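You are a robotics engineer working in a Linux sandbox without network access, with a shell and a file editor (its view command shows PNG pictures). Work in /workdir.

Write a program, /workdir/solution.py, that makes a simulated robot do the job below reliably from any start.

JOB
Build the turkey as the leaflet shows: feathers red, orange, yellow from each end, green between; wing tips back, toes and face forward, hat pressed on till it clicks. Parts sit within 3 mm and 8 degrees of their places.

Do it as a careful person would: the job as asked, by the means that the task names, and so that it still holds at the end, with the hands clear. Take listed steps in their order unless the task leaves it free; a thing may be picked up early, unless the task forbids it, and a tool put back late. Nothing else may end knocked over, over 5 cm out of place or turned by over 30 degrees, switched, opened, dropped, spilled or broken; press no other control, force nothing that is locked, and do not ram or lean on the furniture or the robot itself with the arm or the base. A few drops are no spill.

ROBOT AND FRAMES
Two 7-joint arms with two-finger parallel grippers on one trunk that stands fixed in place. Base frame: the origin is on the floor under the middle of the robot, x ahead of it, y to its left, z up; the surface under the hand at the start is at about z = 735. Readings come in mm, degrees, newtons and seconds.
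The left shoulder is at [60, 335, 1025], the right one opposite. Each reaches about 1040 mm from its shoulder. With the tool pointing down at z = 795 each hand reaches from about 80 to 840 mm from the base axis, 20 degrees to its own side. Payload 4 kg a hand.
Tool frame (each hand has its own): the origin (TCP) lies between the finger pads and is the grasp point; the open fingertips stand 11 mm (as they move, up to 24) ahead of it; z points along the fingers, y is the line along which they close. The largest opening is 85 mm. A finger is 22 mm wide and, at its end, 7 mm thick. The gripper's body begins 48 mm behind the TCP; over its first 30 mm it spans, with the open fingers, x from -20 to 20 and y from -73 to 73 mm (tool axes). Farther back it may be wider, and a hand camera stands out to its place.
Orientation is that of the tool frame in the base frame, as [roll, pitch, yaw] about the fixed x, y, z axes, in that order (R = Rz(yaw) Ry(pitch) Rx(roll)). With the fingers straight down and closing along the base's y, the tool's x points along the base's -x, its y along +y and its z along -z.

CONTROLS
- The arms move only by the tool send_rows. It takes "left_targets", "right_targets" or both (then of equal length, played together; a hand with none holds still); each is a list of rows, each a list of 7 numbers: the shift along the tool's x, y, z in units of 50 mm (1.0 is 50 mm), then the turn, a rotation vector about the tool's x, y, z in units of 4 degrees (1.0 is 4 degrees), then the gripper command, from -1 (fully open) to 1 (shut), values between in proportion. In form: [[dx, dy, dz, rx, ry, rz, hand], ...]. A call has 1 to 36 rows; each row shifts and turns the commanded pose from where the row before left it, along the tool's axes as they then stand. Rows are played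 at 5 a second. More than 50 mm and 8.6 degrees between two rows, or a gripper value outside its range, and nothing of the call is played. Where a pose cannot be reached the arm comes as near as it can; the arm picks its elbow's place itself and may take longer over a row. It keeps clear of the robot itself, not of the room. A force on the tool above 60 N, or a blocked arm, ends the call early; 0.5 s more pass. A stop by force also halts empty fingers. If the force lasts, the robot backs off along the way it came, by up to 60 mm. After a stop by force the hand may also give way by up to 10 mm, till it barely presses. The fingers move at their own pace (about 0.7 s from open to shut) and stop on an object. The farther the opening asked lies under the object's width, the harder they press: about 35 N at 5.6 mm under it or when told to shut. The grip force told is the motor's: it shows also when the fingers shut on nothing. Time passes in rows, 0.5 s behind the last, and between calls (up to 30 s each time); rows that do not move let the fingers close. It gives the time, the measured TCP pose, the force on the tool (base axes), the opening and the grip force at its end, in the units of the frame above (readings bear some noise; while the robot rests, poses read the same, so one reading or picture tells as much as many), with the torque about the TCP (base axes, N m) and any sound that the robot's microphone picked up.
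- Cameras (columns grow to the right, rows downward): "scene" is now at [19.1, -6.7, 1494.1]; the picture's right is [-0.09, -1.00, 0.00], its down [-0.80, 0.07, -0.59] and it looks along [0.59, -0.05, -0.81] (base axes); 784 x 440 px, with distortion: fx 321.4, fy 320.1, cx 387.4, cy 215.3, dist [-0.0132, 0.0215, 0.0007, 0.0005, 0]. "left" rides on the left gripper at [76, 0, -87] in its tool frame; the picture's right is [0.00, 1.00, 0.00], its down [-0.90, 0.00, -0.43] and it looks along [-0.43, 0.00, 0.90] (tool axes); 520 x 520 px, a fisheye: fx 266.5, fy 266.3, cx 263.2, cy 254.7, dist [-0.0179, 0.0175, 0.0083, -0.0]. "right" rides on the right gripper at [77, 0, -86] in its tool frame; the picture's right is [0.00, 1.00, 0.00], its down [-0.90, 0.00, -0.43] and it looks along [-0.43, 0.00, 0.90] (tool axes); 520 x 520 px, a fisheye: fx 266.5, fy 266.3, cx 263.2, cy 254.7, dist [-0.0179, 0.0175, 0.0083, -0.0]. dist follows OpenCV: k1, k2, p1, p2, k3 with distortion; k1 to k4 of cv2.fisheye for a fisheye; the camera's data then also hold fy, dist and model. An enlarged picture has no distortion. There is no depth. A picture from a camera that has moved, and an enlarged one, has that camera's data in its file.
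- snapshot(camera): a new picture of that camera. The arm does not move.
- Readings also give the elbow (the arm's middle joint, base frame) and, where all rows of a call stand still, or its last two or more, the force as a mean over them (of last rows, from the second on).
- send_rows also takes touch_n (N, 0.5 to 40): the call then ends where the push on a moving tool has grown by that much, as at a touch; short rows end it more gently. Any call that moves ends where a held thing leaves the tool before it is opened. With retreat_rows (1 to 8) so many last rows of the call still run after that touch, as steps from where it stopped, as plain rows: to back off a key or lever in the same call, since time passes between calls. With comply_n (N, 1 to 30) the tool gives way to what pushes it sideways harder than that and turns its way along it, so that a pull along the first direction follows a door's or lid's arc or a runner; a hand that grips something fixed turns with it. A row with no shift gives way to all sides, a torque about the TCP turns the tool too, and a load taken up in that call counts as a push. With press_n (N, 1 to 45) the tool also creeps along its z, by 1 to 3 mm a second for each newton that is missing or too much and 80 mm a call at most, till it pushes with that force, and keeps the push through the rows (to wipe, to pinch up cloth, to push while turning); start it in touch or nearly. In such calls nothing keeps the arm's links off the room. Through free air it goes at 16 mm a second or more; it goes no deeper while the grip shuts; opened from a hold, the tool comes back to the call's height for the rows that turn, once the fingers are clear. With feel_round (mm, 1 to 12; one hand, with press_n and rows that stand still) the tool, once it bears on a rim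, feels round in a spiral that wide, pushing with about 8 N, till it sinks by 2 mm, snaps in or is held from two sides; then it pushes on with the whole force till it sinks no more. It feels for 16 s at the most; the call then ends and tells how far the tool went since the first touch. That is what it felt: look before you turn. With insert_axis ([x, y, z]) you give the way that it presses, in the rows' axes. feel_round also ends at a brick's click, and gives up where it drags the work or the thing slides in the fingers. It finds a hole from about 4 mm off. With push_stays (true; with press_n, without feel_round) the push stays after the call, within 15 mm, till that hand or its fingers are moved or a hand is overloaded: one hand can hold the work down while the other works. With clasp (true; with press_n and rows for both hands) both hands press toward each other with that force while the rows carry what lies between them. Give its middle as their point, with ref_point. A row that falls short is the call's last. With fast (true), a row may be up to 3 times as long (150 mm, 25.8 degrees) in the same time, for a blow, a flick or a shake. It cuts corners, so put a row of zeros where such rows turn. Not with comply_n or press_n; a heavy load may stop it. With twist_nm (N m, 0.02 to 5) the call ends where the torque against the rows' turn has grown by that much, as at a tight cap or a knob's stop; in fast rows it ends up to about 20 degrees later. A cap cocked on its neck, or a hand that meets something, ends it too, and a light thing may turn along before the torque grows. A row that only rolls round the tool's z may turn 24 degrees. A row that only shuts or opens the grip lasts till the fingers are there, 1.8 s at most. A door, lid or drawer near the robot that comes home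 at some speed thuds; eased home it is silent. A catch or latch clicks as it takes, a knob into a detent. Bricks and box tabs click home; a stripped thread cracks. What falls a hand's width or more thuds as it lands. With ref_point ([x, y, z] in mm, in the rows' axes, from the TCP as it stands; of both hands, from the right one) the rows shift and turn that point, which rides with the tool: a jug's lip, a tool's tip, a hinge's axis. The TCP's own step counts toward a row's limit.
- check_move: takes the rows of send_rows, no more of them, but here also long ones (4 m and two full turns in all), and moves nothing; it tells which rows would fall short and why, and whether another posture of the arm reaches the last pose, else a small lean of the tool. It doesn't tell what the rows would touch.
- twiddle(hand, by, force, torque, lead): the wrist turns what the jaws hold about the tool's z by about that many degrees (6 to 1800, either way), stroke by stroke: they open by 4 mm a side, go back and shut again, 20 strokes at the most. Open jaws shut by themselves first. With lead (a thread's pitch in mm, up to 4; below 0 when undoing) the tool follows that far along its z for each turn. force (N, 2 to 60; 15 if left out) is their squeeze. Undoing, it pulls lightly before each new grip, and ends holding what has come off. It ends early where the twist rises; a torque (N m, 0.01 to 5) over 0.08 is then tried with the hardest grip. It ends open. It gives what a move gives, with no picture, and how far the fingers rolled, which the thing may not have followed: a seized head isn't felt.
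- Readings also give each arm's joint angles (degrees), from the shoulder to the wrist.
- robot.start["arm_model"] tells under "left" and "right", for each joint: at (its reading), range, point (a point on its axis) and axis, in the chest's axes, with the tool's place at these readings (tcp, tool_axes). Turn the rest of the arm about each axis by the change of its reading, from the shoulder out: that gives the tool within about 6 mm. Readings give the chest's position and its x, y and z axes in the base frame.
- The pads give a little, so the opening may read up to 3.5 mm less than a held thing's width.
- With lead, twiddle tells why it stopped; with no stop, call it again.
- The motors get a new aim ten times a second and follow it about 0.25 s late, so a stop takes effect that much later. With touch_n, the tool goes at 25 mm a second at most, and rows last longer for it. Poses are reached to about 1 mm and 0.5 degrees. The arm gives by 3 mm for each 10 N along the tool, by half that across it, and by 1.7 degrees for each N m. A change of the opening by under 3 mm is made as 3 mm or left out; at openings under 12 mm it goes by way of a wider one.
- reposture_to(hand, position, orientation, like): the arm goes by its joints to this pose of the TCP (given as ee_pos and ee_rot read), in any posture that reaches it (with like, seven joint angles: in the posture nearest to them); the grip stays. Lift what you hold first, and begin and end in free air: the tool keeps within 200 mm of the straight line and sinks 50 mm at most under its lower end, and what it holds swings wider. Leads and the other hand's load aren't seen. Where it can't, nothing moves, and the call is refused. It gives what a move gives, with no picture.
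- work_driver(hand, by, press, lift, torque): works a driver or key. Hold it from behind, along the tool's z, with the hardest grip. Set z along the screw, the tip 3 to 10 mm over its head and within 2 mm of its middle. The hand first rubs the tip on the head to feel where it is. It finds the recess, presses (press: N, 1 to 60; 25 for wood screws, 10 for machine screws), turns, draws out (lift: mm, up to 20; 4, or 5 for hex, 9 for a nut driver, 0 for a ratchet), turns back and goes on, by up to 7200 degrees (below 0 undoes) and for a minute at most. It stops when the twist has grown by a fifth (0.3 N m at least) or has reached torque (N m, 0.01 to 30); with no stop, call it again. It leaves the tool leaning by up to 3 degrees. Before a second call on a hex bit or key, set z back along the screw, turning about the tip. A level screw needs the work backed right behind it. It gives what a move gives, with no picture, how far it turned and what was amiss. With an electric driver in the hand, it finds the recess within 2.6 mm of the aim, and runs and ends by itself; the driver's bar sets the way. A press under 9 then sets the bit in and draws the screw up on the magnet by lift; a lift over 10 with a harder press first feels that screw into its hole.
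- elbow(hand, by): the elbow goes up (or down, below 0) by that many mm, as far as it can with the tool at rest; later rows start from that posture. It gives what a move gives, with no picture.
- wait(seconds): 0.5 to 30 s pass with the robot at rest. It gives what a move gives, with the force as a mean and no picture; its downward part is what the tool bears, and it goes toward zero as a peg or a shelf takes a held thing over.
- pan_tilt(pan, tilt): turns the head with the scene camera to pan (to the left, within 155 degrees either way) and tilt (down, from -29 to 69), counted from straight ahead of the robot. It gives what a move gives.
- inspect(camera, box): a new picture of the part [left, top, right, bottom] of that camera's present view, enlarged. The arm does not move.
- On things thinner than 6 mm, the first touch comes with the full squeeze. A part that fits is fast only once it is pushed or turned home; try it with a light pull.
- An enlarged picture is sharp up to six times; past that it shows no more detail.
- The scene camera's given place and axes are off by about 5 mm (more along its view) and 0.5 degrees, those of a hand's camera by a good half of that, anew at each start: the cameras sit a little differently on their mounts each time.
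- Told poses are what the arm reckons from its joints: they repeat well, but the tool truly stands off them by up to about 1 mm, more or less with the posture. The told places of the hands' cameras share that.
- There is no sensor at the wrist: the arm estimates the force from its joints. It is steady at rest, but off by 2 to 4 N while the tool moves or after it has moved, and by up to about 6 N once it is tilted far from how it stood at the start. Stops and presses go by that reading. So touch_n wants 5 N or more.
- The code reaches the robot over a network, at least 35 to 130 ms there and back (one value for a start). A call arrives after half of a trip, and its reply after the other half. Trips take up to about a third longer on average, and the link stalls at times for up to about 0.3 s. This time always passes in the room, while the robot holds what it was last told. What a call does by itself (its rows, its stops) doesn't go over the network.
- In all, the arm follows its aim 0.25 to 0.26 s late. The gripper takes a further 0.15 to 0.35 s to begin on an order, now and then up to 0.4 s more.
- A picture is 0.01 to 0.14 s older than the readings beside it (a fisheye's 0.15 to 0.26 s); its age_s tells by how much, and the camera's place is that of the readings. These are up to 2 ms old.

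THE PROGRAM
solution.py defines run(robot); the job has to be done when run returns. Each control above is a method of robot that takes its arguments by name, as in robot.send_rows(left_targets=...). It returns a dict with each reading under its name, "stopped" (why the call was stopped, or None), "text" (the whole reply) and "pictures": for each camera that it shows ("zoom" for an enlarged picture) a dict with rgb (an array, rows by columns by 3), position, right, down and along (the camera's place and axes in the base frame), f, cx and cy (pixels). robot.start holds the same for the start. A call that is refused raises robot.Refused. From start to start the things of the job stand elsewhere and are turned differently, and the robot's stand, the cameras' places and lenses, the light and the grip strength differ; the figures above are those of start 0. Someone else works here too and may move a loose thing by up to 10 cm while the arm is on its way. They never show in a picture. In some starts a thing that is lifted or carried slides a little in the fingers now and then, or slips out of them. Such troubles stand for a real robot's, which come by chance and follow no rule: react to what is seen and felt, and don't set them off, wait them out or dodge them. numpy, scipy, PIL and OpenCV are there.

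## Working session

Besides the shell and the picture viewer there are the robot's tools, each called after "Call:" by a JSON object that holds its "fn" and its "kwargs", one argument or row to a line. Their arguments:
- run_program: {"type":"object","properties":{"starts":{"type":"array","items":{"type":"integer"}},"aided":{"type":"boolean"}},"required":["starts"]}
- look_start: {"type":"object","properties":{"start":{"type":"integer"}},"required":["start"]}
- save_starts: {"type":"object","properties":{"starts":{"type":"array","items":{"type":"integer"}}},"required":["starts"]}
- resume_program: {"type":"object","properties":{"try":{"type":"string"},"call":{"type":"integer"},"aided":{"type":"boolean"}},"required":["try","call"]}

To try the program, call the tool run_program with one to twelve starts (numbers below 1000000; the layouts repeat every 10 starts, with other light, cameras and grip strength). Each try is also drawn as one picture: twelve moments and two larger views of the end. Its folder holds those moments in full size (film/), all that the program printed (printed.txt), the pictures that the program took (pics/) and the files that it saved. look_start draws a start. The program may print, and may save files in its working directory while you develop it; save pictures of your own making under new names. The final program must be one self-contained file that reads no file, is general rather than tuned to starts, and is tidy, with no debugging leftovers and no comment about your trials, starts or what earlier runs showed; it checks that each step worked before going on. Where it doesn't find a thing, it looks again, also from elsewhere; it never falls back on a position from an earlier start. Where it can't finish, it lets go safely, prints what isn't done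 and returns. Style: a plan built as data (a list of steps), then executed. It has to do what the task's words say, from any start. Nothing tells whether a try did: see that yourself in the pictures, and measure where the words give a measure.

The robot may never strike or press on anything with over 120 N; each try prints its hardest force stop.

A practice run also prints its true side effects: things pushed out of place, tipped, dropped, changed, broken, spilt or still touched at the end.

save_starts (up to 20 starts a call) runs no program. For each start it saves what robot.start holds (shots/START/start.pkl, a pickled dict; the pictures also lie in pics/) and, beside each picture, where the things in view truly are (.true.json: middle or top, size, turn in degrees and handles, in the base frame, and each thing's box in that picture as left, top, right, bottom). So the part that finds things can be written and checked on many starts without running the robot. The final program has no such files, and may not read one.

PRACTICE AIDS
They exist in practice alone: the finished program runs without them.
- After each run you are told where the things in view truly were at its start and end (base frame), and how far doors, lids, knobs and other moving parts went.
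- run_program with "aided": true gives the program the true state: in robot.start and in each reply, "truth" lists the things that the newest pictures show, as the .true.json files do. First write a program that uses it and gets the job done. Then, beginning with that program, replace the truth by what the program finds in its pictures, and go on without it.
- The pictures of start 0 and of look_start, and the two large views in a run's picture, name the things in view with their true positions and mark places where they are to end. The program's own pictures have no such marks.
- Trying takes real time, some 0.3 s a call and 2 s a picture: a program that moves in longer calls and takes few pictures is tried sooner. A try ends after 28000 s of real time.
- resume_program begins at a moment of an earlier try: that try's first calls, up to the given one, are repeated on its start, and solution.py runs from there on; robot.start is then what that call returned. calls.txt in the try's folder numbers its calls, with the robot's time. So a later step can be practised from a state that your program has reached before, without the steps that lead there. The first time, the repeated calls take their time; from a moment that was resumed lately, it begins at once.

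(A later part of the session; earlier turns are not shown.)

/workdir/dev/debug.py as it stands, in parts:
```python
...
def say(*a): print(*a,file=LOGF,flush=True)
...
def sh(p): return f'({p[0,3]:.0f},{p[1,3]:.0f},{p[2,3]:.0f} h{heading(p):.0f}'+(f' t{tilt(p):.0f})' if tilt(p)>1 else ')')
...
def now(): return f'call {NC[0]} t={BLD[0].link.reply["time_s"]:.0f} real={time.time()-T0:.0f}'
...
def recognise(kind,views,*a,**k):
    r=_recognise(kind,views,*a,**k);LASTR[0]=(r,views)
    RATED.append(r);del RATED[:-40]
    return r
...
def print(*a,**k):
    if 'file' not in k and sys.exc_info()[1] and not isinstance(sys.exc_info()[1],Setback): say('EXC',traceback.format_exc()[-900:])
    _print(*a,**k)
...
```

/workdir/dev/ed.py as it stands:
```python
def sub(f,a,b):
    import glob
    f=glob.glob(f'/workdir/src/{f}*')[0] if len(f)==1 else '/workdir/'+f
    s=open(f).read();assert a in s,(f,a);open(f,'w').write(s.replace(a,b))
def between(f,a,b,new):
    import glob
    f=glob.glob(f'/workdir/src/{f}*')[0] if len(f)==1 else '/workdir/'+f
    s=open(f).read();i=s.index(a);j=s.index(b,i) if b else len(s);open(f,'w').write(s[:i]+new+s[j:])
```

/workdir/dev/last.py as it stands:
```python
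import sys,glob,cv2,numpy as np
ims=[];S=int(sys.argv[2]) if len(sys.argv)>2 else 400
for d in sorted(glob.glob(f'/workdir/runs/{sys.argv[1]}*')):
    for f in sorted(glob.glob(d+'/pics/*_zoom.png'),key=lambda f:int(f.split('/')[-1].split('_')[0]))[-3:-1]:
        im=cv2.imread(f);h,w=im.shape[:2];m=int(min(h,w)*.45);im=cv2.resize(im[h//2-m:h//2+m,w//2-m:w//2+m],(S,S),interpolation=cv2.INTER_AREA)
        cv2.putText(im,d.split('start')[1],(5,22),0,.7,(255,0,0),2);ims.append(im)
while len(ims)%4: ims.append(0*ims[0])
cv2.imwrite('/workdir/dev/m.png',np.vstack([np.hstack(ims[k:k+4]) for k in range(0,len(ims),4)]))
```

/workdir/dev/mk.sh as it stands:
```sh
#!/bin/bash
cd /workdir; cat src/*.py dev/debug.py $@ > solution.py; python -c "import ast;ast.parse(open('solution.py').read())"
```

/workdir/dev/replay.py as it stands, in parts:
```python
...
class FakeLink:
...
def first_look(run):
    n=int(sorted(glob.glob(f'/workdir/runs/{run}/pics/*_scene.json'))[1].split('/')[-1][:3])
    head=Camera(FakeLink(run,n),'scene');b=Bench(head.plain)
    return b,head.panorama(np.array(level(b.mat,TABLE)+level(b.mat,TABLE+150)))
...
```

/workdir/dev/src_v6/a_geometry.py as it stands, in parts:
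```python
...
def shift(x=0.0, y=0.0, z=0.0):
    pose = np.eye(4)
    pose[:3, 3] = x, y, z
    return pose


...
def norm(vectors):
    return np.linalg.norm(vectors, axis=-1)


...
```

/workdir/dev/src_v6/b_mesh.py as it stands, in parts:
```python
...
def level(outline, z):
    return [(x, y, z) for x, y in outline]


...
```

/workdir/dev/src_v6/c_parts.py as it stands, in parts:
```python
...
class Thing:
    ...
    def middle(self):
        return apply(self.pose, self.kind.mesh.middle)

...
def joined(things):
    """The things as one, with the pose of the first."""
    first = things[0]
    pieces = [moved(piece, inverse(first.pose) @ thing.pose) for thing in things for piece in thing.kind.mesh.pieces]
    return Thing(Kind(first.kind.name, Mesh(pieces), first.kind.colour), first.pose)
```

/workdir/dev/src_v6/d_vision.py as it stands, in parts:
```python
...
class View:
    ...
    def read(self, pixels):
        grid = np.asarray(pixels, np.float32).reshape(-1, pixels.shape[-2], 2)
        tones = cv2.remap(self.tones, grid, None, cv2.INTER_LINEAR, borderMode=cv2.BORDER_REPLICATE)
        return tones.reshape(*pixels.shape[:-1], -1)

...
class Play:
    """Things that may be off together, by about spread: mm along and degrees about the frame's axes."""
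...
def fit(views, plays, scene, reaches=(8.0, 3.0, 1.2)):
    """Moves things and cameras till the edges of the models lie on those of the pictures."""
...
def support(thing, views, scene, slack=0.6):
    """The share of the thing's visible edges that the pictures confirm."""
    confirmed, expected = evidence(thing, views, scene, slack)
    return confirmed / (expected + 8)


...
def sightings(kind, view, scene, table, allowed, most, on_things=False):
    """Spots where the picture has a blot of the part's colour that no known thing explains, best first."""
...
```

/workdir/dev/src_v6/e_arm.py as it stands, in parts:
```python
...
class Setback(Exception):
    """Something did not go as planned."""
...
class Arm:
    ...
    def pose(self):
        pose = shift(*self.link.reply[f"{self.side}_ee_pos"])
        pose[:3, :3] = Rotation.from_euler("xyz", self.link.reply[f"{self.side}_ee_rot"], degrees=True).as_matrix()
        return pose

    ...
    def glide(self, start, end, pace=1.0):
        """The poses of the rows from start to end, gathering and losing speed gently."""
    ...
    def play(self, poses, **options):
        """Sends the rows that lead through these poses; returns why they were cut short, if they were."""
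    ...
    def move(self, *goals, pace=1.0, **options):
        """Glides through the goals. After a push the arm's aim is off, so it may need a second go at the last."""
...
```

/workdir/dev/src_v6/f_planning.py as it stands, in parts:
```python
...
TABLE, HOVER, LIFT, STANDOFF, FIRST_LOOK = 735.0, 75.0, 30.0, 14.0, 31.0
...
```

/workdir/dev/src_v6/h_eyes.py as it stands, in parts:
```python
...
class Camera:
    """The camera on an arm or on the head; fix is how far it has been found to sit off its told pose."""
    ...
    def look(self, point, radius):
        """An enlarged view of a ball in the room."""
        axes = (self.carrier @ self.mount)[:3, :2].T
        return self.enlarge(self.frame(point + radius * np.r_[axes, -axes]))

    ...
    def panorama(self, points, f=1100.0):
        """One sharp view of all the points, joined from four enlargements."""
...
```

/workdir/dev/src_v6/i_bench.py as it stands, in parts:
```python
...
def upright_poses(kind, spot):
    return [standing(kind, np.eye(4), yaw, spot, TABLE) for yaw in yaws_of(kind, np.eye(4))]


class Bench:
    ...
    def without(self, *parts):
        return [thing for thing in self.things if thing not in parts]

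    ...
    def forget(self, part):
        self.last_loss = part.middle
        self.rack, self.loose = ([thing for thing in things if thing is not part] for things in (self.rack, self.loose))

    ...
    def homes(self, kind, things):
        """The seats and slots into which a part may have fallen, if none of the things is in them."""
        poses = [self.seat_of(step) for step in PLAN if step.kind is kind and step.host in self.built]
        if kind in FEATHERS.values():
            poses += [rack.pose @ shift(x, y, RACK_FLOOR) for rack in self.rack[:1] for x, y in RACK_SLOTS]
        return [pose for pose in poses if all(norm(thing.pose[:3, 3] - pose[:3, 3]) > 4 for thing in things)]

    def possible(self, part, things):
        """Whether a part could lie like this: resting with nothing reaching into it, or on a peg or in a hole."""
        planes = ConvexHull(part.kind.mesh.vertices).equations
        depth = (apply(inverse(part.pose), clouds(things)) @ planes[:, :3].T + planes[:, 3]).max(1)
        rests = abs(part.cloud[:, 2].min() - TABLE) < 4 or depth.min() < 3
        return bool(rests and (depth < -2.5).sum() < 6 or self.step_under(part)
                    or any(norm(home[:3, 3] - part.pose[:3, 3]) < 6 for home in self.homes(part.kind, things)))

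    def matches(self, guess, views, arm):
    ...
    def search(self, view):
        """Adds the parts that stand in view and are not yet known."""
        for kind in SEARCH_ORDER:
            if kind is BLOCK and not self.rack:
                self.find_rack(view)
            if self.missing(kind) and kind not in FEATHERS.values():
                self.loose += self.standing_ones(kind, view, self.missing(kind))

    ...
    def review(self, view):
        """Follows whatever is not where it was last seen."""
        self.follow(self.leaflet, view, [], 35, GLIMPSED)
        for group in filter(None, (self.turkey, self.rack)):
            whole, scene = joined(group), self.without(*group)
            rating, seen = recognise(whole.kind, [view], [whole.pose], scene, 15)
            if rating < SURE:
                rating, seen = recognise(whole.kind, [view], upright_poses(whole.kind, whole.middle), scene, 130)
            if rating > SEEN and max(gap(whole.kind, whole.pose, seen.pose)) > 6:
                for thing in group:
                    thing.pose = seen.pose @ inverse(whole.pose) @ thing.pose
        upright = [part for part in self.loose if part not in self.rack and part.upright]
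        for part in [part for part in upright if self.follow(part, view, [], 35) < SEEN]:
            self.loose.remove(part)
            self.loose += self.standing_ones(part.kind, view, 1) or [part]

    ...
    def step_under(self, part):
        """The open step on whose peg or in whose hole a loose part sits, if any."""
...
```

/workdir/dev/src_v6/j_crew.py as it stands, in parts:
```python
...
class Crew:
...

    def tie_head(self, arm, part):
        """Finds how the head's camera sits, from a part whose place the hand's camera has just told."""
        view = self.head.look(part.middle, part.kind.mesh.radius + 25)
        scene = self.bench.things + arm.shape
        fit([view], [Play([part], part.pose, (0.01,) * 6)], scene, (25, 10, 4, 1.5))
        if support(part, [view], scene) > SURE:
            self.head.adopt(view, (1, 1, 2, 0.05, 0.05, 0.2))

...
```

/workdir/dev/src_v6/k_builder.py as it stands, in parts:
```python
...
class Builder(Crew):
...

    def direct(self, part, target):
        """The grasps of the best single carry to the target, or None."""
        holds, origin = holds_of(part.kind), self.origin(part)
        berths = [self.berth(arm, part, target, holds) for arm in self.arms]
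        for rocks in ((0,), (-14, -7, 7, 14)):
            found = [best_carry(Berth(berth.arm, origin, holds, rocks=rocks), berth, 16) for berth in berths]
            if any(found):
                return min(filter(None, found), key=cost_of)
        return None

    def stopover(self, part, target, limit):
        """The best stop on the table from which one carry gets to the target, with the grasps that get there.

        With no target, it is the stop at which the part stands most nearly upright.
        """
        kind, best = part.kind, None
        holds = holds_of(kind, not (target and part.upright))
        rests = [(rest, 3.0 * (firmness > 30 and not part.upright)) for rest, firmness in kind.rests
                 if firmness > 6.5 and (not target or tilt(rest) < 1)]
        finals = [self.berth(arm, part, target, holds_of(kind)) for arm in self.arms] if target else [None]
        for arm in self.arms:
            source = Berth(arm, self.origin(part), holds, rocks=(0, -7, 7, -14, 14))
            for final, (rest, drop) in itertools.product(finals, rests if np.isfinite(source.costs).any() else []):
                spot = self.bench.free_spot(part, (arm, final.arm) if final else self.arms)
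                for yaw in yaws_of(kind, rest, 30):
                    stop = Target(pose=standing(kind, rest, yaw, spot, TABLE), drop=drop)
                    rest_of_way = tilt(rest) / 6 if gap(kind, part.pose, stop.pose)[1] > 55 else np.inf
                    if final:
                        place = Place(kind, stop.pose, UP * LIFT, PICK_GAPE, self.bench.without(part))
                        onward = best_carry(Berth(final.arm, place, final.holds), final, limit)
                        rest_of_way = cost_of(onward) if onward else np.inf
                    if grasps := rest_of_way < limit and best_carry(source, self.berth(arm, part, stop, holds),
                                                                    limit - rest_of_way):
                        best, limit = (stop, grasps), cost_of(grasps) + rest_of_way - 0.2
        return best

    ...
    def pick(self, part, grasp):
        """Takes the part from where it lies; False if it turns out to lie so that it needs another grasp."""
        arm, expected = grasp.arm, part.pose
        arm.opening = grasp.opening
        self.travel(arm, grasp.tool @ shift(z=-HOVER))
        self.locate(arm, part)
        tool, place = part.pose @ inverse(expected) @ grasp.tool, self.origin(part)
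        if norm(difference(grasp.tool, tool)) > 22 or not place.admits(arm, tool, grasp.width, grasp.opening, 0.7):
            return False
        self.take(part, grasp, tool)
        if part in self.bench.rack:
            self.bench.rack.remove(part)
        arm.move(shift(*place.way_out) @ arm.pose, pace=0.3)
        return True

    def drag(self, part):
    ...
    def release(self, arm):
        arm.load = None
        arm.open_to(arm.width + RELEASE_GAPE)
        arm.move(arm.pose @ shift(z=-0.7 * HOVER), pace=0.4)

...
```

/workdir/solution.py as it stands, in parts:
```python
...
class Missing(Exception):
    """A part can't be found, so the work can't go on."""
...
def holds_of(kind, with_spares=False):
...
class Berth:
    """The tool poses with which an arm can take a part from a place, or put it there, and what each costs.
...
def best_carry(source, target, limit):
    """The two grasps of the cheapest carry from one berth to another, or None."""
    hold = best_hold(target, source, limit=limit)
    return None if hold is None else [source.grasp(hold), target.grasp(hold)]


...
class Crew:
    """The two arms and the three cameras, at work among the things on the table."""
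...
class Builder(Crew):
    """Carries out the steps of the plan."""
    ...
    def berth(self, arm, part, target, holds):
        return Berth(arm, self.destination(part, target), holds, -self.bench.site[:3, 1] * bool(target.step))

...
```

View /workdir/dev/m.png

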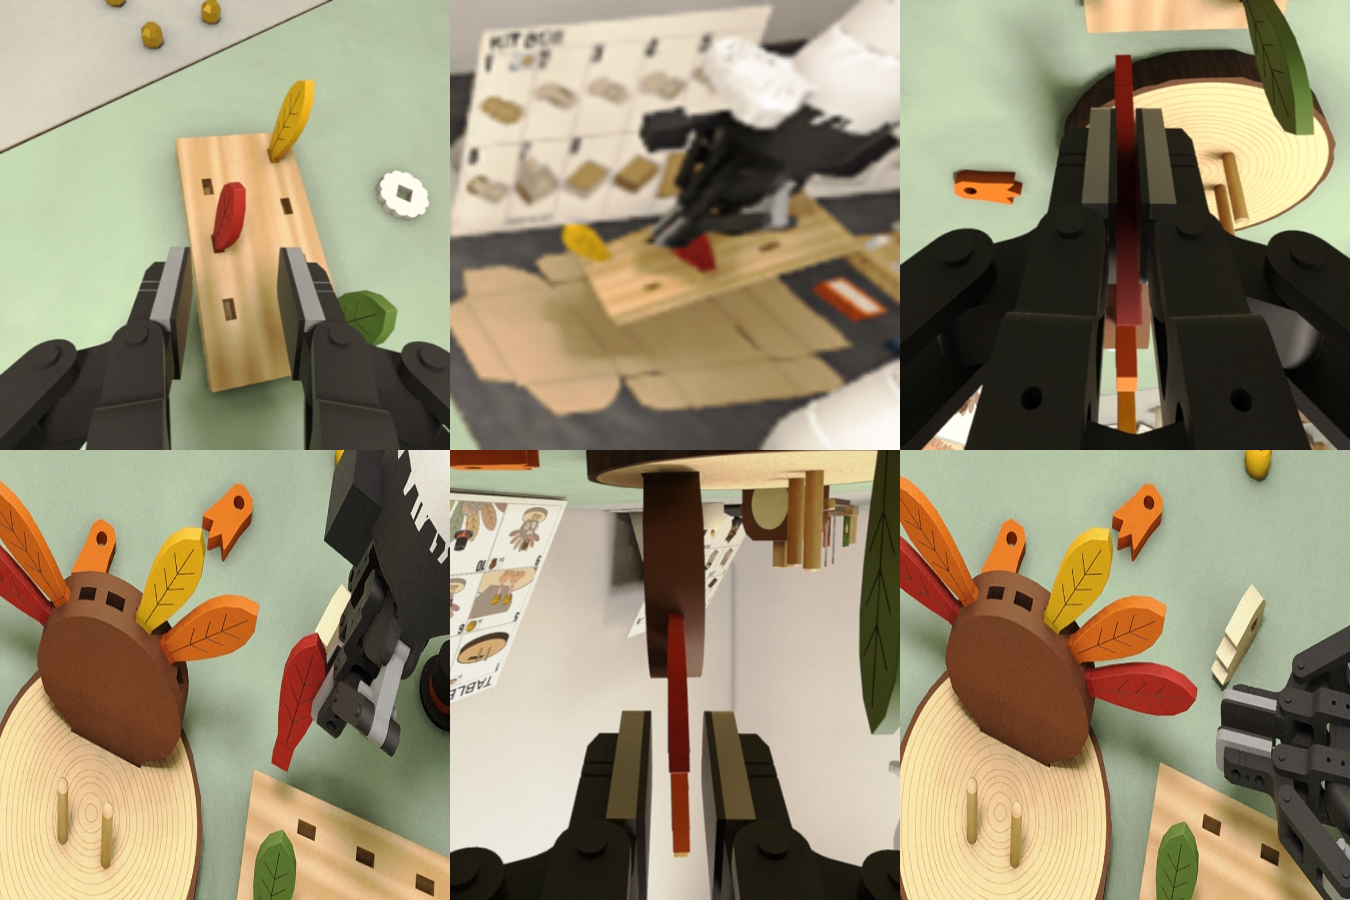

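```bash
cd /workdir; PYTHONPATH=dev python - <<'E'
from ed import *
sub('k','''    def direct(self, part, target):''','''    def rocks(self, part):
        """By what angles the jaws may come askew; a part in a slot or on a peg would jam there."""
        return () if part in self.bench.rack or self.bench.lodged(part) else (-7, 7, -14, 14)

    def direct(self, part, target):''')
sub('k',"for rocks in ((0,), (-14, -7, 7, 14)):","for rocks in filter(None, ((0,), self.rocks(part))):")
sub('k',"rocks=(0, -7, 7, -14, 14))","rocks=(0, *self.rocks(part)))")
sub('k',"return () if part in self.bench.rack or self.bench.lodged(part) else","return () if self.bench.lodged(part, []) else")
sub('i','''        return bool(rests and (depth < -2.5).sum() < 6 or self.step_under(part)
                    or any(norm(home[:3, 3] - part.pose[:3, 3]) < 6 for home in self.homes(part.kind, things)))
''','''        return rests and (depth < -2.5).sum() < 6 or self.lodged(part, things)
''')
sub('i','''    def possible(self, part, things):''','''    def lodged(self, part, things):
        """Whether a part sits on a peg, or in a hole that none of the things is in."""
        return bool(self.step_under(part)) or any(norm(home[:3, 3] - part.pose[:3, 3]) < 6
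                                                  for home in self.homes(part.kind, things))

    def possible(self, part, things):''')
sub('i','''                rating, seen = recognise(whole.kind, [view], upright_poses(whole.kind, whole.middle), scene, 130)
''','''                spots = [whole.middle, *sightings(whole.kind, view, scene, TABLE, self.on_mat, 3)]
                matches = [recognise(whole.kind, [view], upright_poses(whole.kind, spot), scene, 130) for spot in spots]
                rating, seen = max(matches + [(rating, seen)], key=lambda match: match[0])
''')
sub('k','''        if part in self.bench.rack:
            self.bench.rack.remove(part)
        arm.move(shift(*place.way_out) @ arm.pose, pace=0.3)
        return True
''','''        racked = part in self.bench.rack
        if racked:
            self.bench.rack.remove(part)
        arm.move(shift(*place.way_out) @ arm.pose, pace=0.3)
        if racked and self.rack_has_risen(arm, place.way_out):
            arm.play(arm.glide(arm.pose, tool, 0.1), touch_n=8)
            self.release(arm)
            self.bench.rack.append(part)
            raise Setback(f"the {part.kind.name} sticks in the rack")
        return True
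''')
sub('j','''    def tie_head(self, arm, part):''','''    def rack_has_risen(self, arm, rise):
        """Whether the rack has come up with the feather that the arm has just drawn by that shift."""
        whole, shown = joined(self.bench.rack), []
        views = [self.cameras[arm].look(whole.middle, 120), self.head.look(whole.middle, 130)]
        for way, spread in ((0 * rise, (4, 4, 0.1, 0.1, 0.1, 3)), (0.7 * rise, (6,) * 6), (rise, (6,) * 6)):
            rack, loosened = Thing(whole.kind, shift(*way) @ whole.pose), [replace(view) for view in views]
            scene = self.bench.without(*self.bench.rack) + [rack] + arm.shape
            fit(loosened, [Play([rack], shift(*rack.middle), spread)], scene, (14, 6, 3, 1.2))
            shown.append((support(rack, loosened, scene), rack.pose[2, 3] > TABLE + 8))
        return max(shown)[1]

    def tie_head(self, arm, part):''')
E
cat > /tmp/t.py <<'E'
exec(open('/workdir/dev/replay.py').read())
run='039_start41';b,v=first_look(run);b.search(v)
keep=[t for t in b.rack[1:] if t.kind.name[0]=='g']+[max([t for t in b.rack[1:] if t.kind.name[0]=='y'],key=lambda t:t.middle[0]+t.middle[1])]
for t in b.rack[1:]:
    if t not in keep: b.forget(t)
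calls=[l.split() for l in open(f'runs/{run}/calls.txt')];ins=[int(c[0]) for c in calls if c[3]=='inspect']
F=dict(zip(ins,sorted(glob.glob(f'runs/{run}/pics/*_zoom.png'))))
n=int(sorted(glob.glob(f'/workdir/runs/{run}/pics/*_scene.json'))[1].split('/')[-1][:3]);head=Camera(FakeLink(run,n),'scene');head.link.n=int(F[215].split('/')[-1][:3])-1
v=head.panorama(np.array(level(b.mat,TABLE)+level(b.mat,TABLE+150)));t0=time.time();b.review(v);print([(t.kind.name,sh(t.pose)) for t in b.rack],time.time()-t0)
E
python /tmp/t.py; cat dev/debug.py | head -70; cat dev/x_1.py | head -20
```

```text
[('rack', '(358,-279,735 h63)'), ('yellow feather', '(303,-325,740 h63)'), ('green feather', '(363,-208,740 h63)')] 2.529764175415039


# ---- development only
import pickle, time, traceback, sys
LOGF=open('log.txt','w');SHOT=[0];T0=time.time();NC=[0];LASTV={};BLD=[None]
np.set_printoptions(suppress=True,precision=1,linewidth=200)
def say(*a): print(*a,file=LOGF,flush=True)
def rgb_of(view): return np.clip(np.exp(view.tones@np.linalg.inv(TONE_AXES).T)-20,0,255).astype(np.uint8)
def record(tag,views,scene,marked,extra=None):
    SHOT[0]+=1
    if extra and 'built' in extra:
        keep=[i for i,t in enumerate(scene) if t.kind.name!='limb'];extra=dict(extra,prior=[extra['prior'][i] for i in keep])
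    scene=[t for t in scene if t.kind.name!='limb']
    def nm(t):
        if t.kind.name in('pads','holders','hand'): return (t.kind.name,float(abs(t.kind.mesh.vertices[:,1]).min()*2 if t.kind.name=='pads' else 0))
        return 'full rack' if t.kind is FULL_RACK else t.kind.name
    pickle.dump(dict(tag=tag,views=[(cv2.imencode('.jpg',rgb_of(v),[1,97,cv2.IMWRITE_JPEG_SAMPLING_FACTOR,cv2.IMWRITE_JPEG_SAMPLING_FACTOR_444])[1],v.pose,v.f,v.centre,v.spread) for v in views],
        scene=[(nm(t),t.pose) for t in scene],marked=[scene.index(t) for t in marked if t in scene],extra=extra),open(f'v{SHOT[0]:03d}.pkl','wb'))
    return SHOT[0]
def wrap_method(cls,name,before=None,after=None,failed=None):
    old=getattr(cls,name)
    def new(self,*a,**k):
        t=time.process_time()
        c=before(self,*a,**k) if before else None
        try: r=old(self,*a,**k)
        except Setback as e:
            if failed: failed(self,e,c,*a,**k)
            raise
        if after: after(self,r,c,*a,**k)
        return r
    setattr(cls,name,new)
def after_call(self,r,c,control,**k):
    NC[0]+=1
    snd=[l for l in r.get('text','').split('\n') if any(w in l.lower() for w in('sound','click','thud','heard'))]
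    if r.get('stopped') or snd: say(f'    call {NC[0]} {control} stopped={str(r.get("stopped"))[:110]}',snd[:2] or '')
wrap_method(Link,'call',after=after_call)
wrap_method(Camera,'enlarge',after=lambda s,r,c,*a:LASTV.__setitem__(s.name,r))
wrap_method(Camera,'calibrate',after=lambda s,r,c:say('calib',s.name,r,difference(np.eye(4),s.fix)))
def sh(p): return f'({p[0,3]:.0f},{p[1,3]:.0f},{p[2,3]:.0f} h{heading(p):.0f}'+(f' t{tilt(p):.0f})' if tilt(p)>1 else ')')
def tl(p):
    az,ln=azimuth_and_lean(p);return f'({p[0,3]:.0f},{p[1,3]:.0f},{p[2,3]:.0f} az{az:.0f} ln{norm(ln):.0f})'
def now(): return f'call {NC[0]} t={BLD[0].link.reply["time_s"]:.0f} real={time.time()-T0:.0f}'
wrap_method(Crew,'__init__',after=lambda s,r,c,*a:BLD.__setitem__(0,s))
wrap_method(Bench,'search',after=lambda s,r,c,v:say('search v',record('search',[v],s.things,s.things),'missing',[k.name for k in SEARCH_ORDER if s.missing(k)]))
wrap_method(Bench,'review',before=lambda s,v:{t:t.pose for t in s.things},after=lambda s,r,c,v:say('review v',record('review',[v],s.things,s.things),[(t.kind.name,sh(t.pose)) for t in s.things if t not in c or norm(difference(c[t],t.pose))>2][:8]))
wrap_method(Bench,'guesses',after=lambda s,r,c,k,v,h:say(' guesses v',record('guesses',[v],s.things+h+r,r),k.name,[sh(t.pose) for t in r],now()))
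wrap_method(Bench,'choose_site',after=lambda s,r,c:say('site',sh(s.site),[t.kind.name for t in s.in_the_way(s.site)]))
LASTR=[None]
_recognise=recognise
def recognise(kind,views,*a,**k):
    r=_recognise(kind,views,*a,**k);LASTR[0]=(r,views)
    RATED.append(r);del RATED[:-40]
    return r
RATED=[]
def after_examine(s,r,c,g):
    views=LASTR[0][1];best=max(RATED[-3:],key=lambda m:m[0])
    say(' examine v',record('examine',views,s.bench.things+[best[1]],[best[1]]),g.kind.name,sh(g.pose),'->',r and sh(r.pose),f'{best[0]:.2f}',now())
wrap_method(Crew,'examine',after=after_examine)
wrap_method(Builder,'do',before=lambda s,st:say(f'== {st.name} {now()}'))
def after_locate(s,r,c,arm,part):
    sc=s.bench.things+arm.gripper;v=LASTV[arm.side]
    say(f'  locate v{record("locate",[v],sc,[part],dict(prior=c))} {part.kind.name} {sh(part.pose)} moved {part.middle-apply(c,part.kind.mesh.middle)} {gap(part.kind,c,part.pose)[1]:.0f}deg s={support(part,[v],sc):.2f} r={RATED[0][0] if RATED else 0:.2f}',r or '')
wrap_method(Crew,'locate',before=lambda s,arm,part:(RATED.clear(),part.pose.copy())[1],after=after_locate,failed=after_locate)
def before_measure(s,part,*a): return {t:t.pose.copy() for t in s.bench.things}
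def after_measure(s,r,c,part,views,sc,frame,spread,widest,at):
    B=s.bench
    n=record('measure',views,sc,[part]+B.turkey,dict(prior=[c.get(t,t.pose) for t in sc],frame=frame,spread=spread,widest=widest,built={k:sc.index(t) for k,t in B.built.items()}))
    o=f'  measure v{n} part {difference(frame,part.pose@inverse(c[part])@frame)} s='+'/'.join(f'{support(part,[v],sc):.2f}' for v in views)
    if at:
        L=B.turkey[0];o+=f' log {difference(c[L],L.pose)[[0,1,2,5]]} s='+'/'.join(f'{support(L,[v],sc):.2f}' for v in views)
SEED=5;SHARE=(0.3,0.95);NAMES=[['right bead'],['left bead'],['right foot','left foot','collar'],['right wing','left wing','head','hat','hat']]
```

```bash
cd /workdir && cat > dev/x_rock.py <<'E'
_rocks=Builder.rocks;_direct=Builder.direct;FORCED=[0]
def direct(self,part,target):
    if part in self.bench.rack and len(self.bench.rack)<6 and FORCED[0]<2:
        holds,origin=holds_of(part.kind),self.origin(part)
        found=[best_carry(Berth(a,origin,holds,rocks=(-7,7)),self.berth(a,part,target,holds),20) for a in self.arms]
        if any(found): return min(filter(None,found),key=cost_of)
    return _direct(self,part,target)
Builder.direct=direct
_risen=Crew.rack_has_risen;_support=support
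def risen(self,arm,rise):
    global support
    L=[]
    def support(t,*a): r=_support(t,*a);L.append((round(float(r),2),sh(t.pose)));return r
    r=_risen(self,arm,rise);support=_support;say('RISEN',r,L,now());FORCED[0]+=bool(r);return r
Crew.rack_has_risen=risen
_do=Builder.do
def do(self,step):
    if step.picture>3: raise Missing('test over')
    return _do(self,step)
Builder.do=do
E
dev/mk.sh dev/x_rock.py
```

```text
(no output)
```

Call:
{"fn": "run_program", "kwargs": {
  "starts": [41],
  "aided": true
}}

```text
start 41: the program ran to its end; ended at 776 s after 366 calls; force stops 0; side effects: none; picture: runs/040_start41/film.png
truly, at the start (base frame, mm): log slice middle [632.0, 39.0, 768.0], turned -80.0 degrees; tail block middle [796.0, 352.0, 789.0], turned -90.0 degrees; tail feather middle [479.0, 272.0, 788.0], turned -119.0 degrees; tail feather middle [517.0, 226.0, 788.0], turned -119.0 degrees; tail feather middle [457.0, 233.0, 788.0], turned -119.0 degrees; tail feather middle [496.0, 187.0, 788.0], turned -119.0 degrees; tail feather middle [559.0, 303.0, 788.0], turned -119.0 degrees; tail feather middle [500.0, 310.0, 788.0], turned -119.0 degrees; tail feather middle [538.0, 264.0, 788.0], turned -119.0 degrees; turkey foot middle [574.0, -118.0, 740.0], turned -126.0 degrees; leg bead middle [501.0, -34.0, 744.0], turned -157.0 degrees; turkey wing middle [721.0, -129.0, 751.0], turned 151.0 degrees; turkey foot middle [584.0, -236.0, 740.0], turned -150.0 degrees; leg bead middle [608.0, -351.0, 744.0], turned -167.0 degrees; turkey wing middle [502.0, -182.0, 751.0], turned 126.0 degrees; turkey body middle [470.0, 85.0, 774.0], turned 22.0 degrees
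truly, at the end (base frame, mm): log slice middle [431.0, -89.0, 768.0], turned -117.0 degrees; tail block middle [473.0, -109.0, 799.0], turned 64.0 degrees; tail feather middle [437.0, -183.0, 831.0], turned 64.0 degrees; tail feather middle [445.0, -166.0, 859.0], turned -116.0 degrees; tail feather middle [488.0, -78.0, 878.0], turned -116.0 degrees; tail feather middle [473.0, -110.0, 885.0], turned -117.0 degrees; tail feather middle [457.0, -141.0, 878.0], turned -116.0 degrees; tail feather middle [501.0, -53.0, 859.0], turned 64.0 degrees; tail feather middle [509.0, -36.0, 831.0], turned 64.0 degrees; turkey foot middle [574.0, -118.0, 740.0], turned -126.0 degrees; leg bead middle [349.0, 125.0, 744.0], turned -137.0 degrees; turkey wing middle [721.0, -129.0, 751.0], turned 151.0 degrees; turkey foot middle [584.0, -236.0, 740.0], turned -150.0 degrees; leg bead middle [608.0, -351.0, 744.0], turned -167.0 degrees; turkey wing middle [499.0, -299.0, 751.0], turned 126.0 degrees; turkey body middle [470.0, 85.0, 774.0], turned 22.0 degrees
Setback: the yellow feather sticks in the rack.
Setback: the yellow feather sticks in the rack.
Setback: the yellow feather is not where it was seen.
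Stopped: test over.
Not done: right foot, left foot, right bead, left bead, body, right wing, left wing, collar, head, hat.
```

```bash
cd /workdir && cat src/*.py > solution.py; d=$(ls -d runs/*_start41 | tail -1); grep -E "RISEN|SETBACK| leg .*feather|^review" $d/log.txt | sed -E "s/ real=.*//" | cut -c1-190
```

```text
review v 9 [('leaflet', '(784,6,735 h-93)'), ('tail block', '(804,350,735 h89)'), ('head', '(773,-293,735 h24)'), ('hat', '(460,-393,735 h13)'), ('foot', '(588,-251,735 h-151)'), ('foot', '(
 leg red feather (539,263,740 h-119) -> feather 7 l c=2.3 w=6 (541,266,818 az61 ln25) (518,-16,850 az-117 ln41) cpu=0 call 81
RISEN False [(0.71, '(502,257,735 h-119)'), (0.71, '(501,257,736 h-119)'), (0.71, '(501,257,737 h-119)')] call 89 t=189
 leg orange feather (517,225,740 h-119) -> feather 2 l c=2.2 w=6 (520,230,816 az61 ln40) (434,-181,886 az63 ln4) cpu=0 call 104
RISEN False [(0.71, '(502,257,735 h-119)'), (0.71, '(502,257,736 h-119)'), (0.71, '(502,257,736 h-119)')] call 112 t=234
 leg orange feather (499,310,740 h-119) -> feather 6 l c=1.1 w=6 (501,313,818 az61 ln20) (505,-39,886 az-116 ln24) cpu=0 call 126
RISEN False [(0.74, '(502,258,735 h-119)'), (0.74, '(502,258,736 h-119)'), (0.74, '(501,258,736 h-119)')] call 134 t=273
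 leg yellow feather (457,233,740 h-119) -> feather 3 r c=4.6 w=6 (454,232,818 az-120 ln12) (450,-151,909 az63 ln12) cpu=0 call 149
RISEN True [(0.33, '(514,263,735 h-118)'), (0.55, '(510,252,758 h-120 t9)'), (0.55, '(510,252,758 h-120 t9)')] call 159 t=325
SETBACK the yellow feather sticks in the rack call 162 t=332
review v 30 [('rack', '(509,255,736 h-120)'), ('red feather', '(485,269,741 h-120)'), ('yellow feather', '(566,298,741 h-120)'), ('yellow feather', '(471,228,741 h-120 t7)'), ('green feather
 leg yellow feather (566,298,741 h-120) -> feather 5 l c=4.1 w=6 (566,295,819 az-119 ln13) (489,-74,908 az-116 ln12) cpu=0 call 178
RISEN True [(0.26, '(499,251,736 h-121)'), (0.42, '(504,259,759 h-120 t7)'), (0.42, '(504,259,759 h-120 t7)')] call 186 t=390
SETBACK the yellow feather sticks in the rack call 189 t=396
review v 33 [('collar', '(642,214,735 h28)')]
 leg green feather (501,185,740 h-120) -> feather 4 l c=0.6 w=6 (501,185,818 az60 ln4) (471,-112,916 az64 ln5) cpu=1 call 205
RISEN False [(0.54, '(502,257,736 h-122)'), (0.55, '(503,255,742 h-123)'), (0.55, '(502,257,738 h-123)')] call 213 t=451
 leg red feather (479,271,741 h-124) -> (650,-48,741 h90 t82) l c=3.6 w=6.0 (484,279,821 az56 ln39) (650,31,762 az-90 ln42) cpu=8 call 225
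RISEN False [(0.62, '(499,260,736 h-123)'), (0.6, '(502,258,737 h-123 t2)'), (0.6, '(502,258,737 h-123 t2)')] call 233 t=494
 leg red feather (650,-48,741 h90 t82) -> feather 1 lr c=4.2 w=6.0 (650,-4,762 az90 ln7) (420,-211,862 az-117 ln21) cpu=4 call 243
 leg yellow feather (464,234,741 h-122 t7) -> feather 3 r c=1.1 w=6 (455,237,819 az-122 ln13) (453,-148,907 az63 ln12) cpu=0 call 277
SETBACK the yellow feather is not where it was seen call 279 t=602
review v 49 [('rack', '(506,257,736 h-123)'), ('yellow feather', '(558,301,743 h-124 t7)'), ('body', '(471,85,735 h-158)'), ('foot', '(585,-131,735 h-126)'), ('bead', '(350,126,735 h17)')]
 leg yellow feather (456,234,741 h54 t5) -> feather 5 r c=0.7 w=6 (449,235,819 az-125 ln16) (490,-74,907 az-117 ln7) cpu=0 call 306
 leg yellow feather (558,301,743 h-124 t7) -> feather 3 l c=1.1 w=6 (566,297,820 az58 ln20) (453,-146,907 az63 ln2) cpu=0 call 340
RISEN False [(0.69, '(504,256,736 h-122)'), (0.69, '(503,256,736 h-122)'), (0.5, '(504,259,736 h-122)')] call 349 t=742
```

```bash
cd /workdir && sed -i 's/rack.pose\[2, 3\] > TABLE + 8/rack.pose[2, 3] > TABLE + 12/' src/j_crew.py && cat src/*.py > solution.py; grep -n '.\{121,\}' solution.py; python -c "import solution"; cp -r src dev/src_v7; python dev/t_lay.py "[1]"; python dev/last.py "039_start[34][06789]" 330
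```

```text
1 [430. -90.] clear bead:r0 clear wing:r0 loce:l0 tack:l8 fe 7:l2 fe 2:r3 fe 1:l11 fe 6:l1 fe 3:l1 fe 5:l1 fe 4:l1 riot:r0 leot:r1 riad:r0 lead:r1 body:r1 ring:r3 leng:r1>l3 coar:l0 head:r2 haat:r1 63s
empty [0.56 1.84] [1.87 4.  ] load [0.89 3.5 ] [1.45 7.  ]
```

View /workdir/dev/m.png

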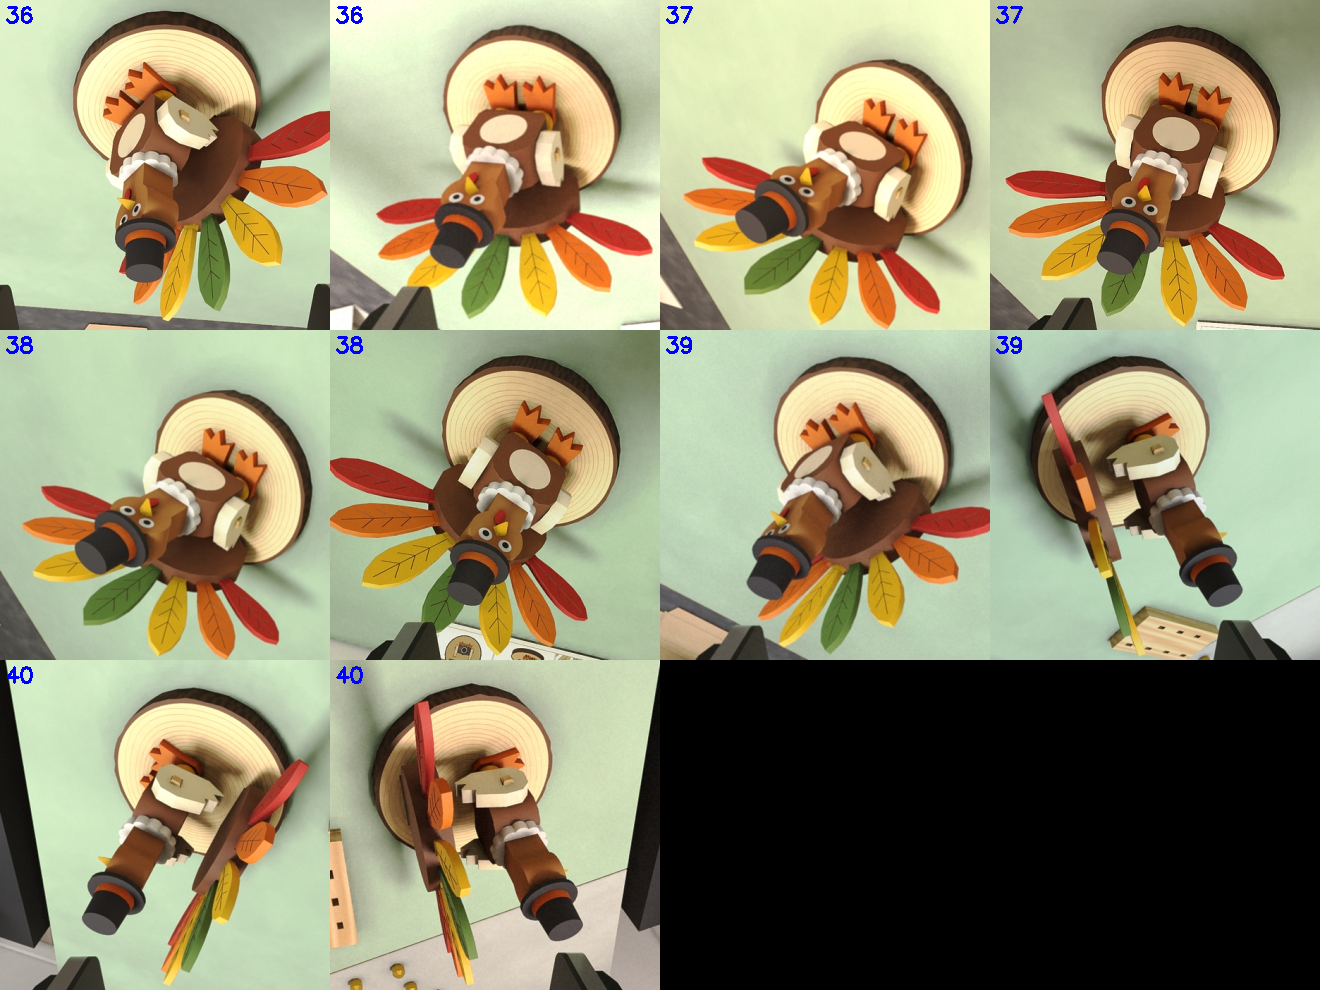

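Call:
{"fn": "run_program", "kwargs": {
  "starts": [42,43,44,45,46]
}}

```text
start 42: the program ran to its end; ended at 1139 s after 520 calls; force stops 0; side effects: none; picture: runs/041_start42/film.png
truly, at the start (base frame, mm): log slice middle [668.0, 42.0, 768.0], turned 82.0 degrees; tail block middle [745.0, 223.0, 789.0], turned -74.0 degrees; tail feather middle [573.0, 281.0, 788.0], turned -97.0 degrees; tail feather middle [626.0, 253.0, 788.0], turned -97.0 degrees; tail feather middle [568.0, 238.0, 788.0], turned -97.0 degrees; tail feather middle [621.0, 209.0, 788.0], turned -97.0 degrees; tail feather middle [637.0, 340.0, 788.0], turned -97.0 degrees; tail feather middle [578.0, 325.0, 788.0], turned -97.0 degrees; tail feather middle [631.0, 296.0, 788.0], turned -97.0 degrees; turkey foot middle [471.0, -155.0, 740.0], turned -178.0 degrees; leg bead middle [536.0, -147.0, 744.0], turned 1.0 degrees; turkey wing middle [794.0, -288.0, 751.0], turned -21.0 degrees; turkey foot middle [679.0, -255.0, 740.0], turned 62.0 degrees; leg bead middle [917.0, -130.0, 744.0], turned 69.0 degrees; turkey wing middle [692.0, -338.0, 751.0], turned 44.0 degrees; turkey body middle [613.0, -146.0, 774.0], turned -110.0 degrees
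truly, at the end (base frame, mm): log slice middle [469.0, -108.0, 768.0], turned -117.0 degrees; tail block middle [509.0, -129.0, 799.0], turned -118.0 degrees; tail feather middle [472.0, -201.0, 831.0], turned 62.0 degrees; tail feather middle [481.0, -185.0, 859.0], turned 62.0 degrees; tail feather middle [493.0, -160.0, 878.0], turned -118.0 degrees; tail feather middle [509.0, -129.0, 885.0], turned 62.0 degrees; tail feather middle [526.0, -98.0, 878.0], turned -118.0 degrees; tail feather middle [539.0, -73.0, 859.0], turned -118.0 degrees; tail feather middle [547.0, -57.0, 831.0], turned 62.0 degrees; turkey foot middle [449.0, -79.0, 762.0], turned -117.0 degrees; leg bead middle [460.0, -85.0, 776.0], turned 180.0 degrees; turkey wing middle [448.0, -137.0, 812.0], turned -27.0 degrees; turkey foot middle [433.0, -110.0, 762.0], turned -115.0 degrees; leg bead middle [445.0, -115.0, 776.0], turned 64.0 degrees; turkey wing middle [480.0, -74.0, 812.0], turned -27.0 degrees; turkey body middle [453.0, -100.0, 824.0], turned -117.0 degrees
Setback: the head slipped out of the fingers.
The turkey is built.

start 43: the program ran to its end; ended at 993 s after 450 calls; force stops 0; side effects: none; picture: runs/041_start43/film.png
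truly, at the start (base frame, mm): log slice middle [630.0, 51.0, 768.0], turned -85.0 degrees; tail block middle [717.0, 340.0, 789.0], turned -83.0 degrees; tail feather middle [586.0, 251.0, 788.0], turned -74.0 degrees; tail feather middle [646.0, 245.0, 788.0], turned -74.0 degrees; tail feather middle [598.0, 208.0, 788.0], turned -74.0 degrees; tail feather middle [658.0, 202.0, 788.0], turned -74.0 degrees; tail feather middle [622.0, 329.0, 788.0], turned -74.0 degrees; tail feather middle [574.0, 293.0, 788.0], turned -74.0 degrees; tail feather middle [634.0, 287.0, 788.0], turned -74.0 degrees; turkey foot middle [707.0, -242.0, 740.0], turned 76.0 degrees; leg bead middle [858.0, -145.0, 744.0], turned 132.0 degrees; turkey wing middle [466.0, 20.0, 751.0], turned -153.0 degrees; turkey foot middle [803.0, -236.0, 740.0], turned 166.0 degrees; leg bead middle [607.0, -257.0, 744.0], turned -143.0 degrees; turkey wing middle [551.0, -274.0, 751.0], turned 118.0 degrees; turkey body middle [737.0, -367.0, 774.0], turned -147.0 degrees
truly, at the end (base frame, mm): log slice middle [430.0, -70.0, 768.0], turned -114.0 degrees; tail block middle [472.0, -89.0, 799.0], turned -114.0 degrees; tail feather middle [438.0, -163.0, 831.0], turned 66.0 degrees; tail feather middle [446.0, -146.0, 859.0], turned -114.0 degrees; tail feather middle [458.0, -121.0, 878.0], turned -114.0 degrees; tail feather middle [472.0, -89.0, 885.0], turned -114.0 degrees; tail feather middle [486.0, -57.0, 878.0], turned -114.0 degrees; tail feather middle [498.0, -31.0, 859.0], turned -114.0 degrees; tail feather middle [505.0, -14.0, 831.0], turned 66.0 degrees; turkey foot middle [409.0, -42.0, 762.0], turned -114.0 degrees; leg bead middle [407.0, -78.0, 776.0], turned 33.0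 degrees; turkey wing middle [440.0, -35.0, 812.0], turned -24.0 degrees; turkey foot middle [395.0, -72.0, 762.0], turned -116.0 degrees; leg bead middle [421.0, -47.0, 776.0], turned -132.0 degrees; turkey wing middle [411.0, -99.0, 812.0], turned -24.0 degrees; turkey body middle [414.0, -62.0, 824.0], turned -114.0 degrees
The turkey is built.

start 44: the program ran to its end; ended at 1170 s after 512 calls; force stops 0; side effects: none; picture: runs/041_start44/film.png
truly, at the start (base frame, mm): log slice middle [623.0, -74.0, 768.0], turned -109.0 degrees; tail block middle [732.0, 288.0, 789.0], turned -93.0 degrees; tail feather middle [450.0, 184.0, 788.0], turned -56.0 degrees; tail feather middle [509.0, 197.0, 788.0], turned -56.0 degrees; tail feather middle [475.0, 147.0, 788.0], turned -56.0 degrees; tail feather middle [534.0, 160.0, 788.0], turned -56.0 degrees; tail feather middle [461.0, 270.0, 788.0], turned -56.0 degrees; tail feather middle [426.0, 221.0, 788.0], turned -56.0 degrees; tail feather middle [485.0, 233.0, 788.0], turned -56.0 degrees; turkey foot middle [545.0, -226.0, 740.0], turned 101.0 degrees; leg bead middle [637.0, -419.0, 744.0], turned 132.0 degrees; turkey wing middle [444.0, -55.0, 751.0], turned 97.0 degrees; turkey foot middle [699.0, -357.0, 740.0], turned 163.0 degrees; leg bead middle [551.0, -352.0, 744.0], turned 153.0 degrees; turkey wing middle [632.0, -260.0, 751.0], turned -161.0 degrees; turkey body middle [467.0, -394.0, 774.0], turned 90.0 degrees
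truly, at the end (base frame, mm): log slice middle [430.0, -109.0, 768.0], turned -119.0 degrees; tail block middle [470.0, -131.0, 799.0], turned -119.0 degrees; tail feather middle [510.0, -60.0, 831.0], turned -119.0 degrees; tail feather middle [439.0, -186.0, 859.0], turned 61.0 degrees; tail feather middle [453.0, -162.0, 878.0], turned 61.0 degrees; tail feather middle [470.0, -131.0, 885.0], turned -119.0 degrees; tail feather middle [487.0, -100.0, 878.0], turned -119.0 degrees; tail feather middle [501.0, -76.0, 859.0], turned -119.0 degrees; tail feather middle [430.0, -202.0, 831.0], turned 61.0 degrees; turkey foot middle [411.0, -79.0, 762.0], turned -118.0 degrees; leg bead middle [406.0, -114.0, 776.0], turned 1.0 degrees; turkey wing middle [442.0, -75.0, 812.0], turned -28.0 degrees; turkey foot middle [394.0, -109.0, 762.0], turned -119.0 degrees; leg bead middle [422.0, -85.0, 776.0], turned 170.0 degrees; turkey wing middle [409.0, -136.0, 812.0], turned -28.0 degrees; turkey body middle [415.0, -100.0, 824.0], turned -118.0 degrees
Setback: the bead slipped out of the fingers.
Setback: the bead slipped out of the fingers.
The turkey is built.

start 45: the program ran to its end; ended at 1157 s after 528 calls; force stops 0; side effects: none; picture: runs/041_start45/film.png
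truly, at the start (base frame, mm): log slice middle [718.0, -160.0, 768.0], turned -176.0 degrees; tail block middle [800.0, 181.0, 789.0], turned -80.0 degrees; tail feather middle [669.0, 150.0, 788.0], turned -102.0 degrees; tail feather middle [719.0, 117.0, 788.0], turned -102.0 degrees; tail feather middle [660.0, 107.0, 788.0], turned -102.0 degrees; tail feather middle [710.0, 74.0, 788.0], turned -102.0 degrees; tail feather middle [737.0, 203.0, 788.0], turned -102.0 degrees; tail feather middle [678.0, 193.0, 788.0], turned -102.0 degrees; tail feather middle [728.0, 160.0, 788.0], turned -102.0 degrees; turkey foot middle [754.0, -422.0, 740.0], turned 59.0 degrees; leg bead middle [689.0, -576.0, 744.0], turned 149.0 degrees; turkey wing middle [946.0, -366.0, 751.0], turned -154.0 degrees; turkey foot middle [753.0, -354.0, 740.0], turned 150.0 degrees; leg bead middle [826.0, -376.0, 744.0], turned 143.0 degrees; turkey wing middle [662.0, -397.0, 751.0], turned 90.0 degrees; turkey body middle [564.0, 67.0, 774.0], turned 63.0 degrees
truly, at the end (base frame, mm): log slice middle [465.0, 49.0, 768.0], turned -99.0 degrees; tail block middle [510.0, 42.0, 799.0], turned -99.0 degrees; tail feather middle [497.0, -39.0, 831.0], turned 81.0 degrees; tail feather middle [501.0, -21.0, 859.0], turned 81.0 degrees; tail feather middle [505.0, 7.0, 878.0], turned -99.0 degrees; tail feather middle [510.0, 41.0, 885.0], turned -99.0 degrees; tail feather middle [516.0, 76.0, 878.0], turned -99.0 degrees; tail feather middle [520.0, 104.0, 859.0], turned 81.0 degrees; tail feather middle [523.0, 122.0, 831.0], turned 81.0 degrees; turkey foot middle [431.0, 37.0, 762.0], turned -99.0 degrees; leg bead middle [444.0, 35.0, 776.0], turned -113.0 degrees; turkey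 wing middle [453.0, 16.0, 812.0], turned -9.0 degrees; turkey foot middle [437.0, 71.0, 762.0], turned -98.0 degrees; leg bead middle [450.0, 69.0, 776.0], turned 98.0 degrees; turkey wing middle [465.0, 85.0, 812.0], turned -9.0 degrees; turkey body middle [447.0, 53.0, 824.0], turned -99.0 degrees
Setback: the log slice slipped out of the fingers.
The turkey is built.

start 46: the program ran to its end; ended at 1408 s after 629 calls; force stops 0; side effects: none; picture: runs/041_start46/film.png
truly, at the start (base frame, mm): log slice middle [605.0, -3.0, 768.0], turned -89.0 degrees; tail block middle [710.0, 287.0, 789.0], turned -72.0 degrees; tail feather middle [525.0, 206.0, 788.0], turned -108.0 degrees; tail feather middle [571.0, 168.0, 788.0], turned -108.0 degrees; tail feather middle [511.0, 164.0, 788.0], turned -108.0 degrees; tail feather middle [557.0, 126.0, 788.0], turned -108.0 degrees; tail feather middle [598.0, 251.0, 788.0], turned -108.0 degrees; tail feather middle [538.0, 248.0, 788.0], turned -108.0 degrees; tail feather middle [585.0, 209.0, 788.0], turned -108.0 degrees; turkey foot middle [593.0, -143.0, 740.0], turned -25.0 degrees; leg bead middle [364.0, -98.0, 744.0], turned -54.0 degrees; turkey wing middle [508.0, -134.0, 751.0], turned 155.0 degrees; turkey foot middle [471.0, -462.0, 740.0], turned -169.0 degrees; leg bead middle [650.0, -159.0, 744.0], turned 167.0 degrees; turkey wing middle [577.0, -348.0, 751.0], turned -112.0 degrees; turkey body middle [343.0, -206.0, 774.0], turned -44.0 degrees
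truly, at the end (base frame, mm): log slice middle [407.0, -111.0, 768.0], turned -120.0 degrees; tail block middle [447.0, -133.0, 799.0], turned -120.0 degrees; tail feather middle [488.0, -63.0, 831.0], turned 60.0 degrees; tail feather middle [416.0, -188.0, 859.0], turned -120.0 degrees; tail feather middle [430.0, -164.0, 878.0], turned -120.0 degrees; tail feather middle [447.0, -133.0, 885.0], turned 60.0 degrees; tail feather middle [464.0, -103.0, 878.0], turned 60.0 degrees; tail feather middle [479.0, -79.0, 859.0], turned 60.0 degrees; tail feather middle [406.0, -204.0, 831.0], turned 60.0 degrees; turkey foot middle [389.0, -80.0, 762.0], turned -120.0 degrees; leg bead middle [400.0, -87.0, 776.0], turned -32.0 degrees; turkey wing middle [420.0, -77.0, 812.0], turned -29.0 degrees; turkey foot middle [371.0, -110.0, 762.0], turned -119.0 degrees; leg bead middle [383.0, -116.0, 776.0], turned -174.0 degrees; turkey wing middle [385.0, -138.0, 812.0], turned -29.0 degrees; turkey body middle [392.0, -101.0, 824.0], turned -119.0 degrees
Setback: the jaws did not shut squarely on the bead.
Setback: the foot slipped out of the fingers.
Setback: the collar slipped out of the fingers.
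Setback: the collar slipped out of the fingers.
The turkey is built.
```

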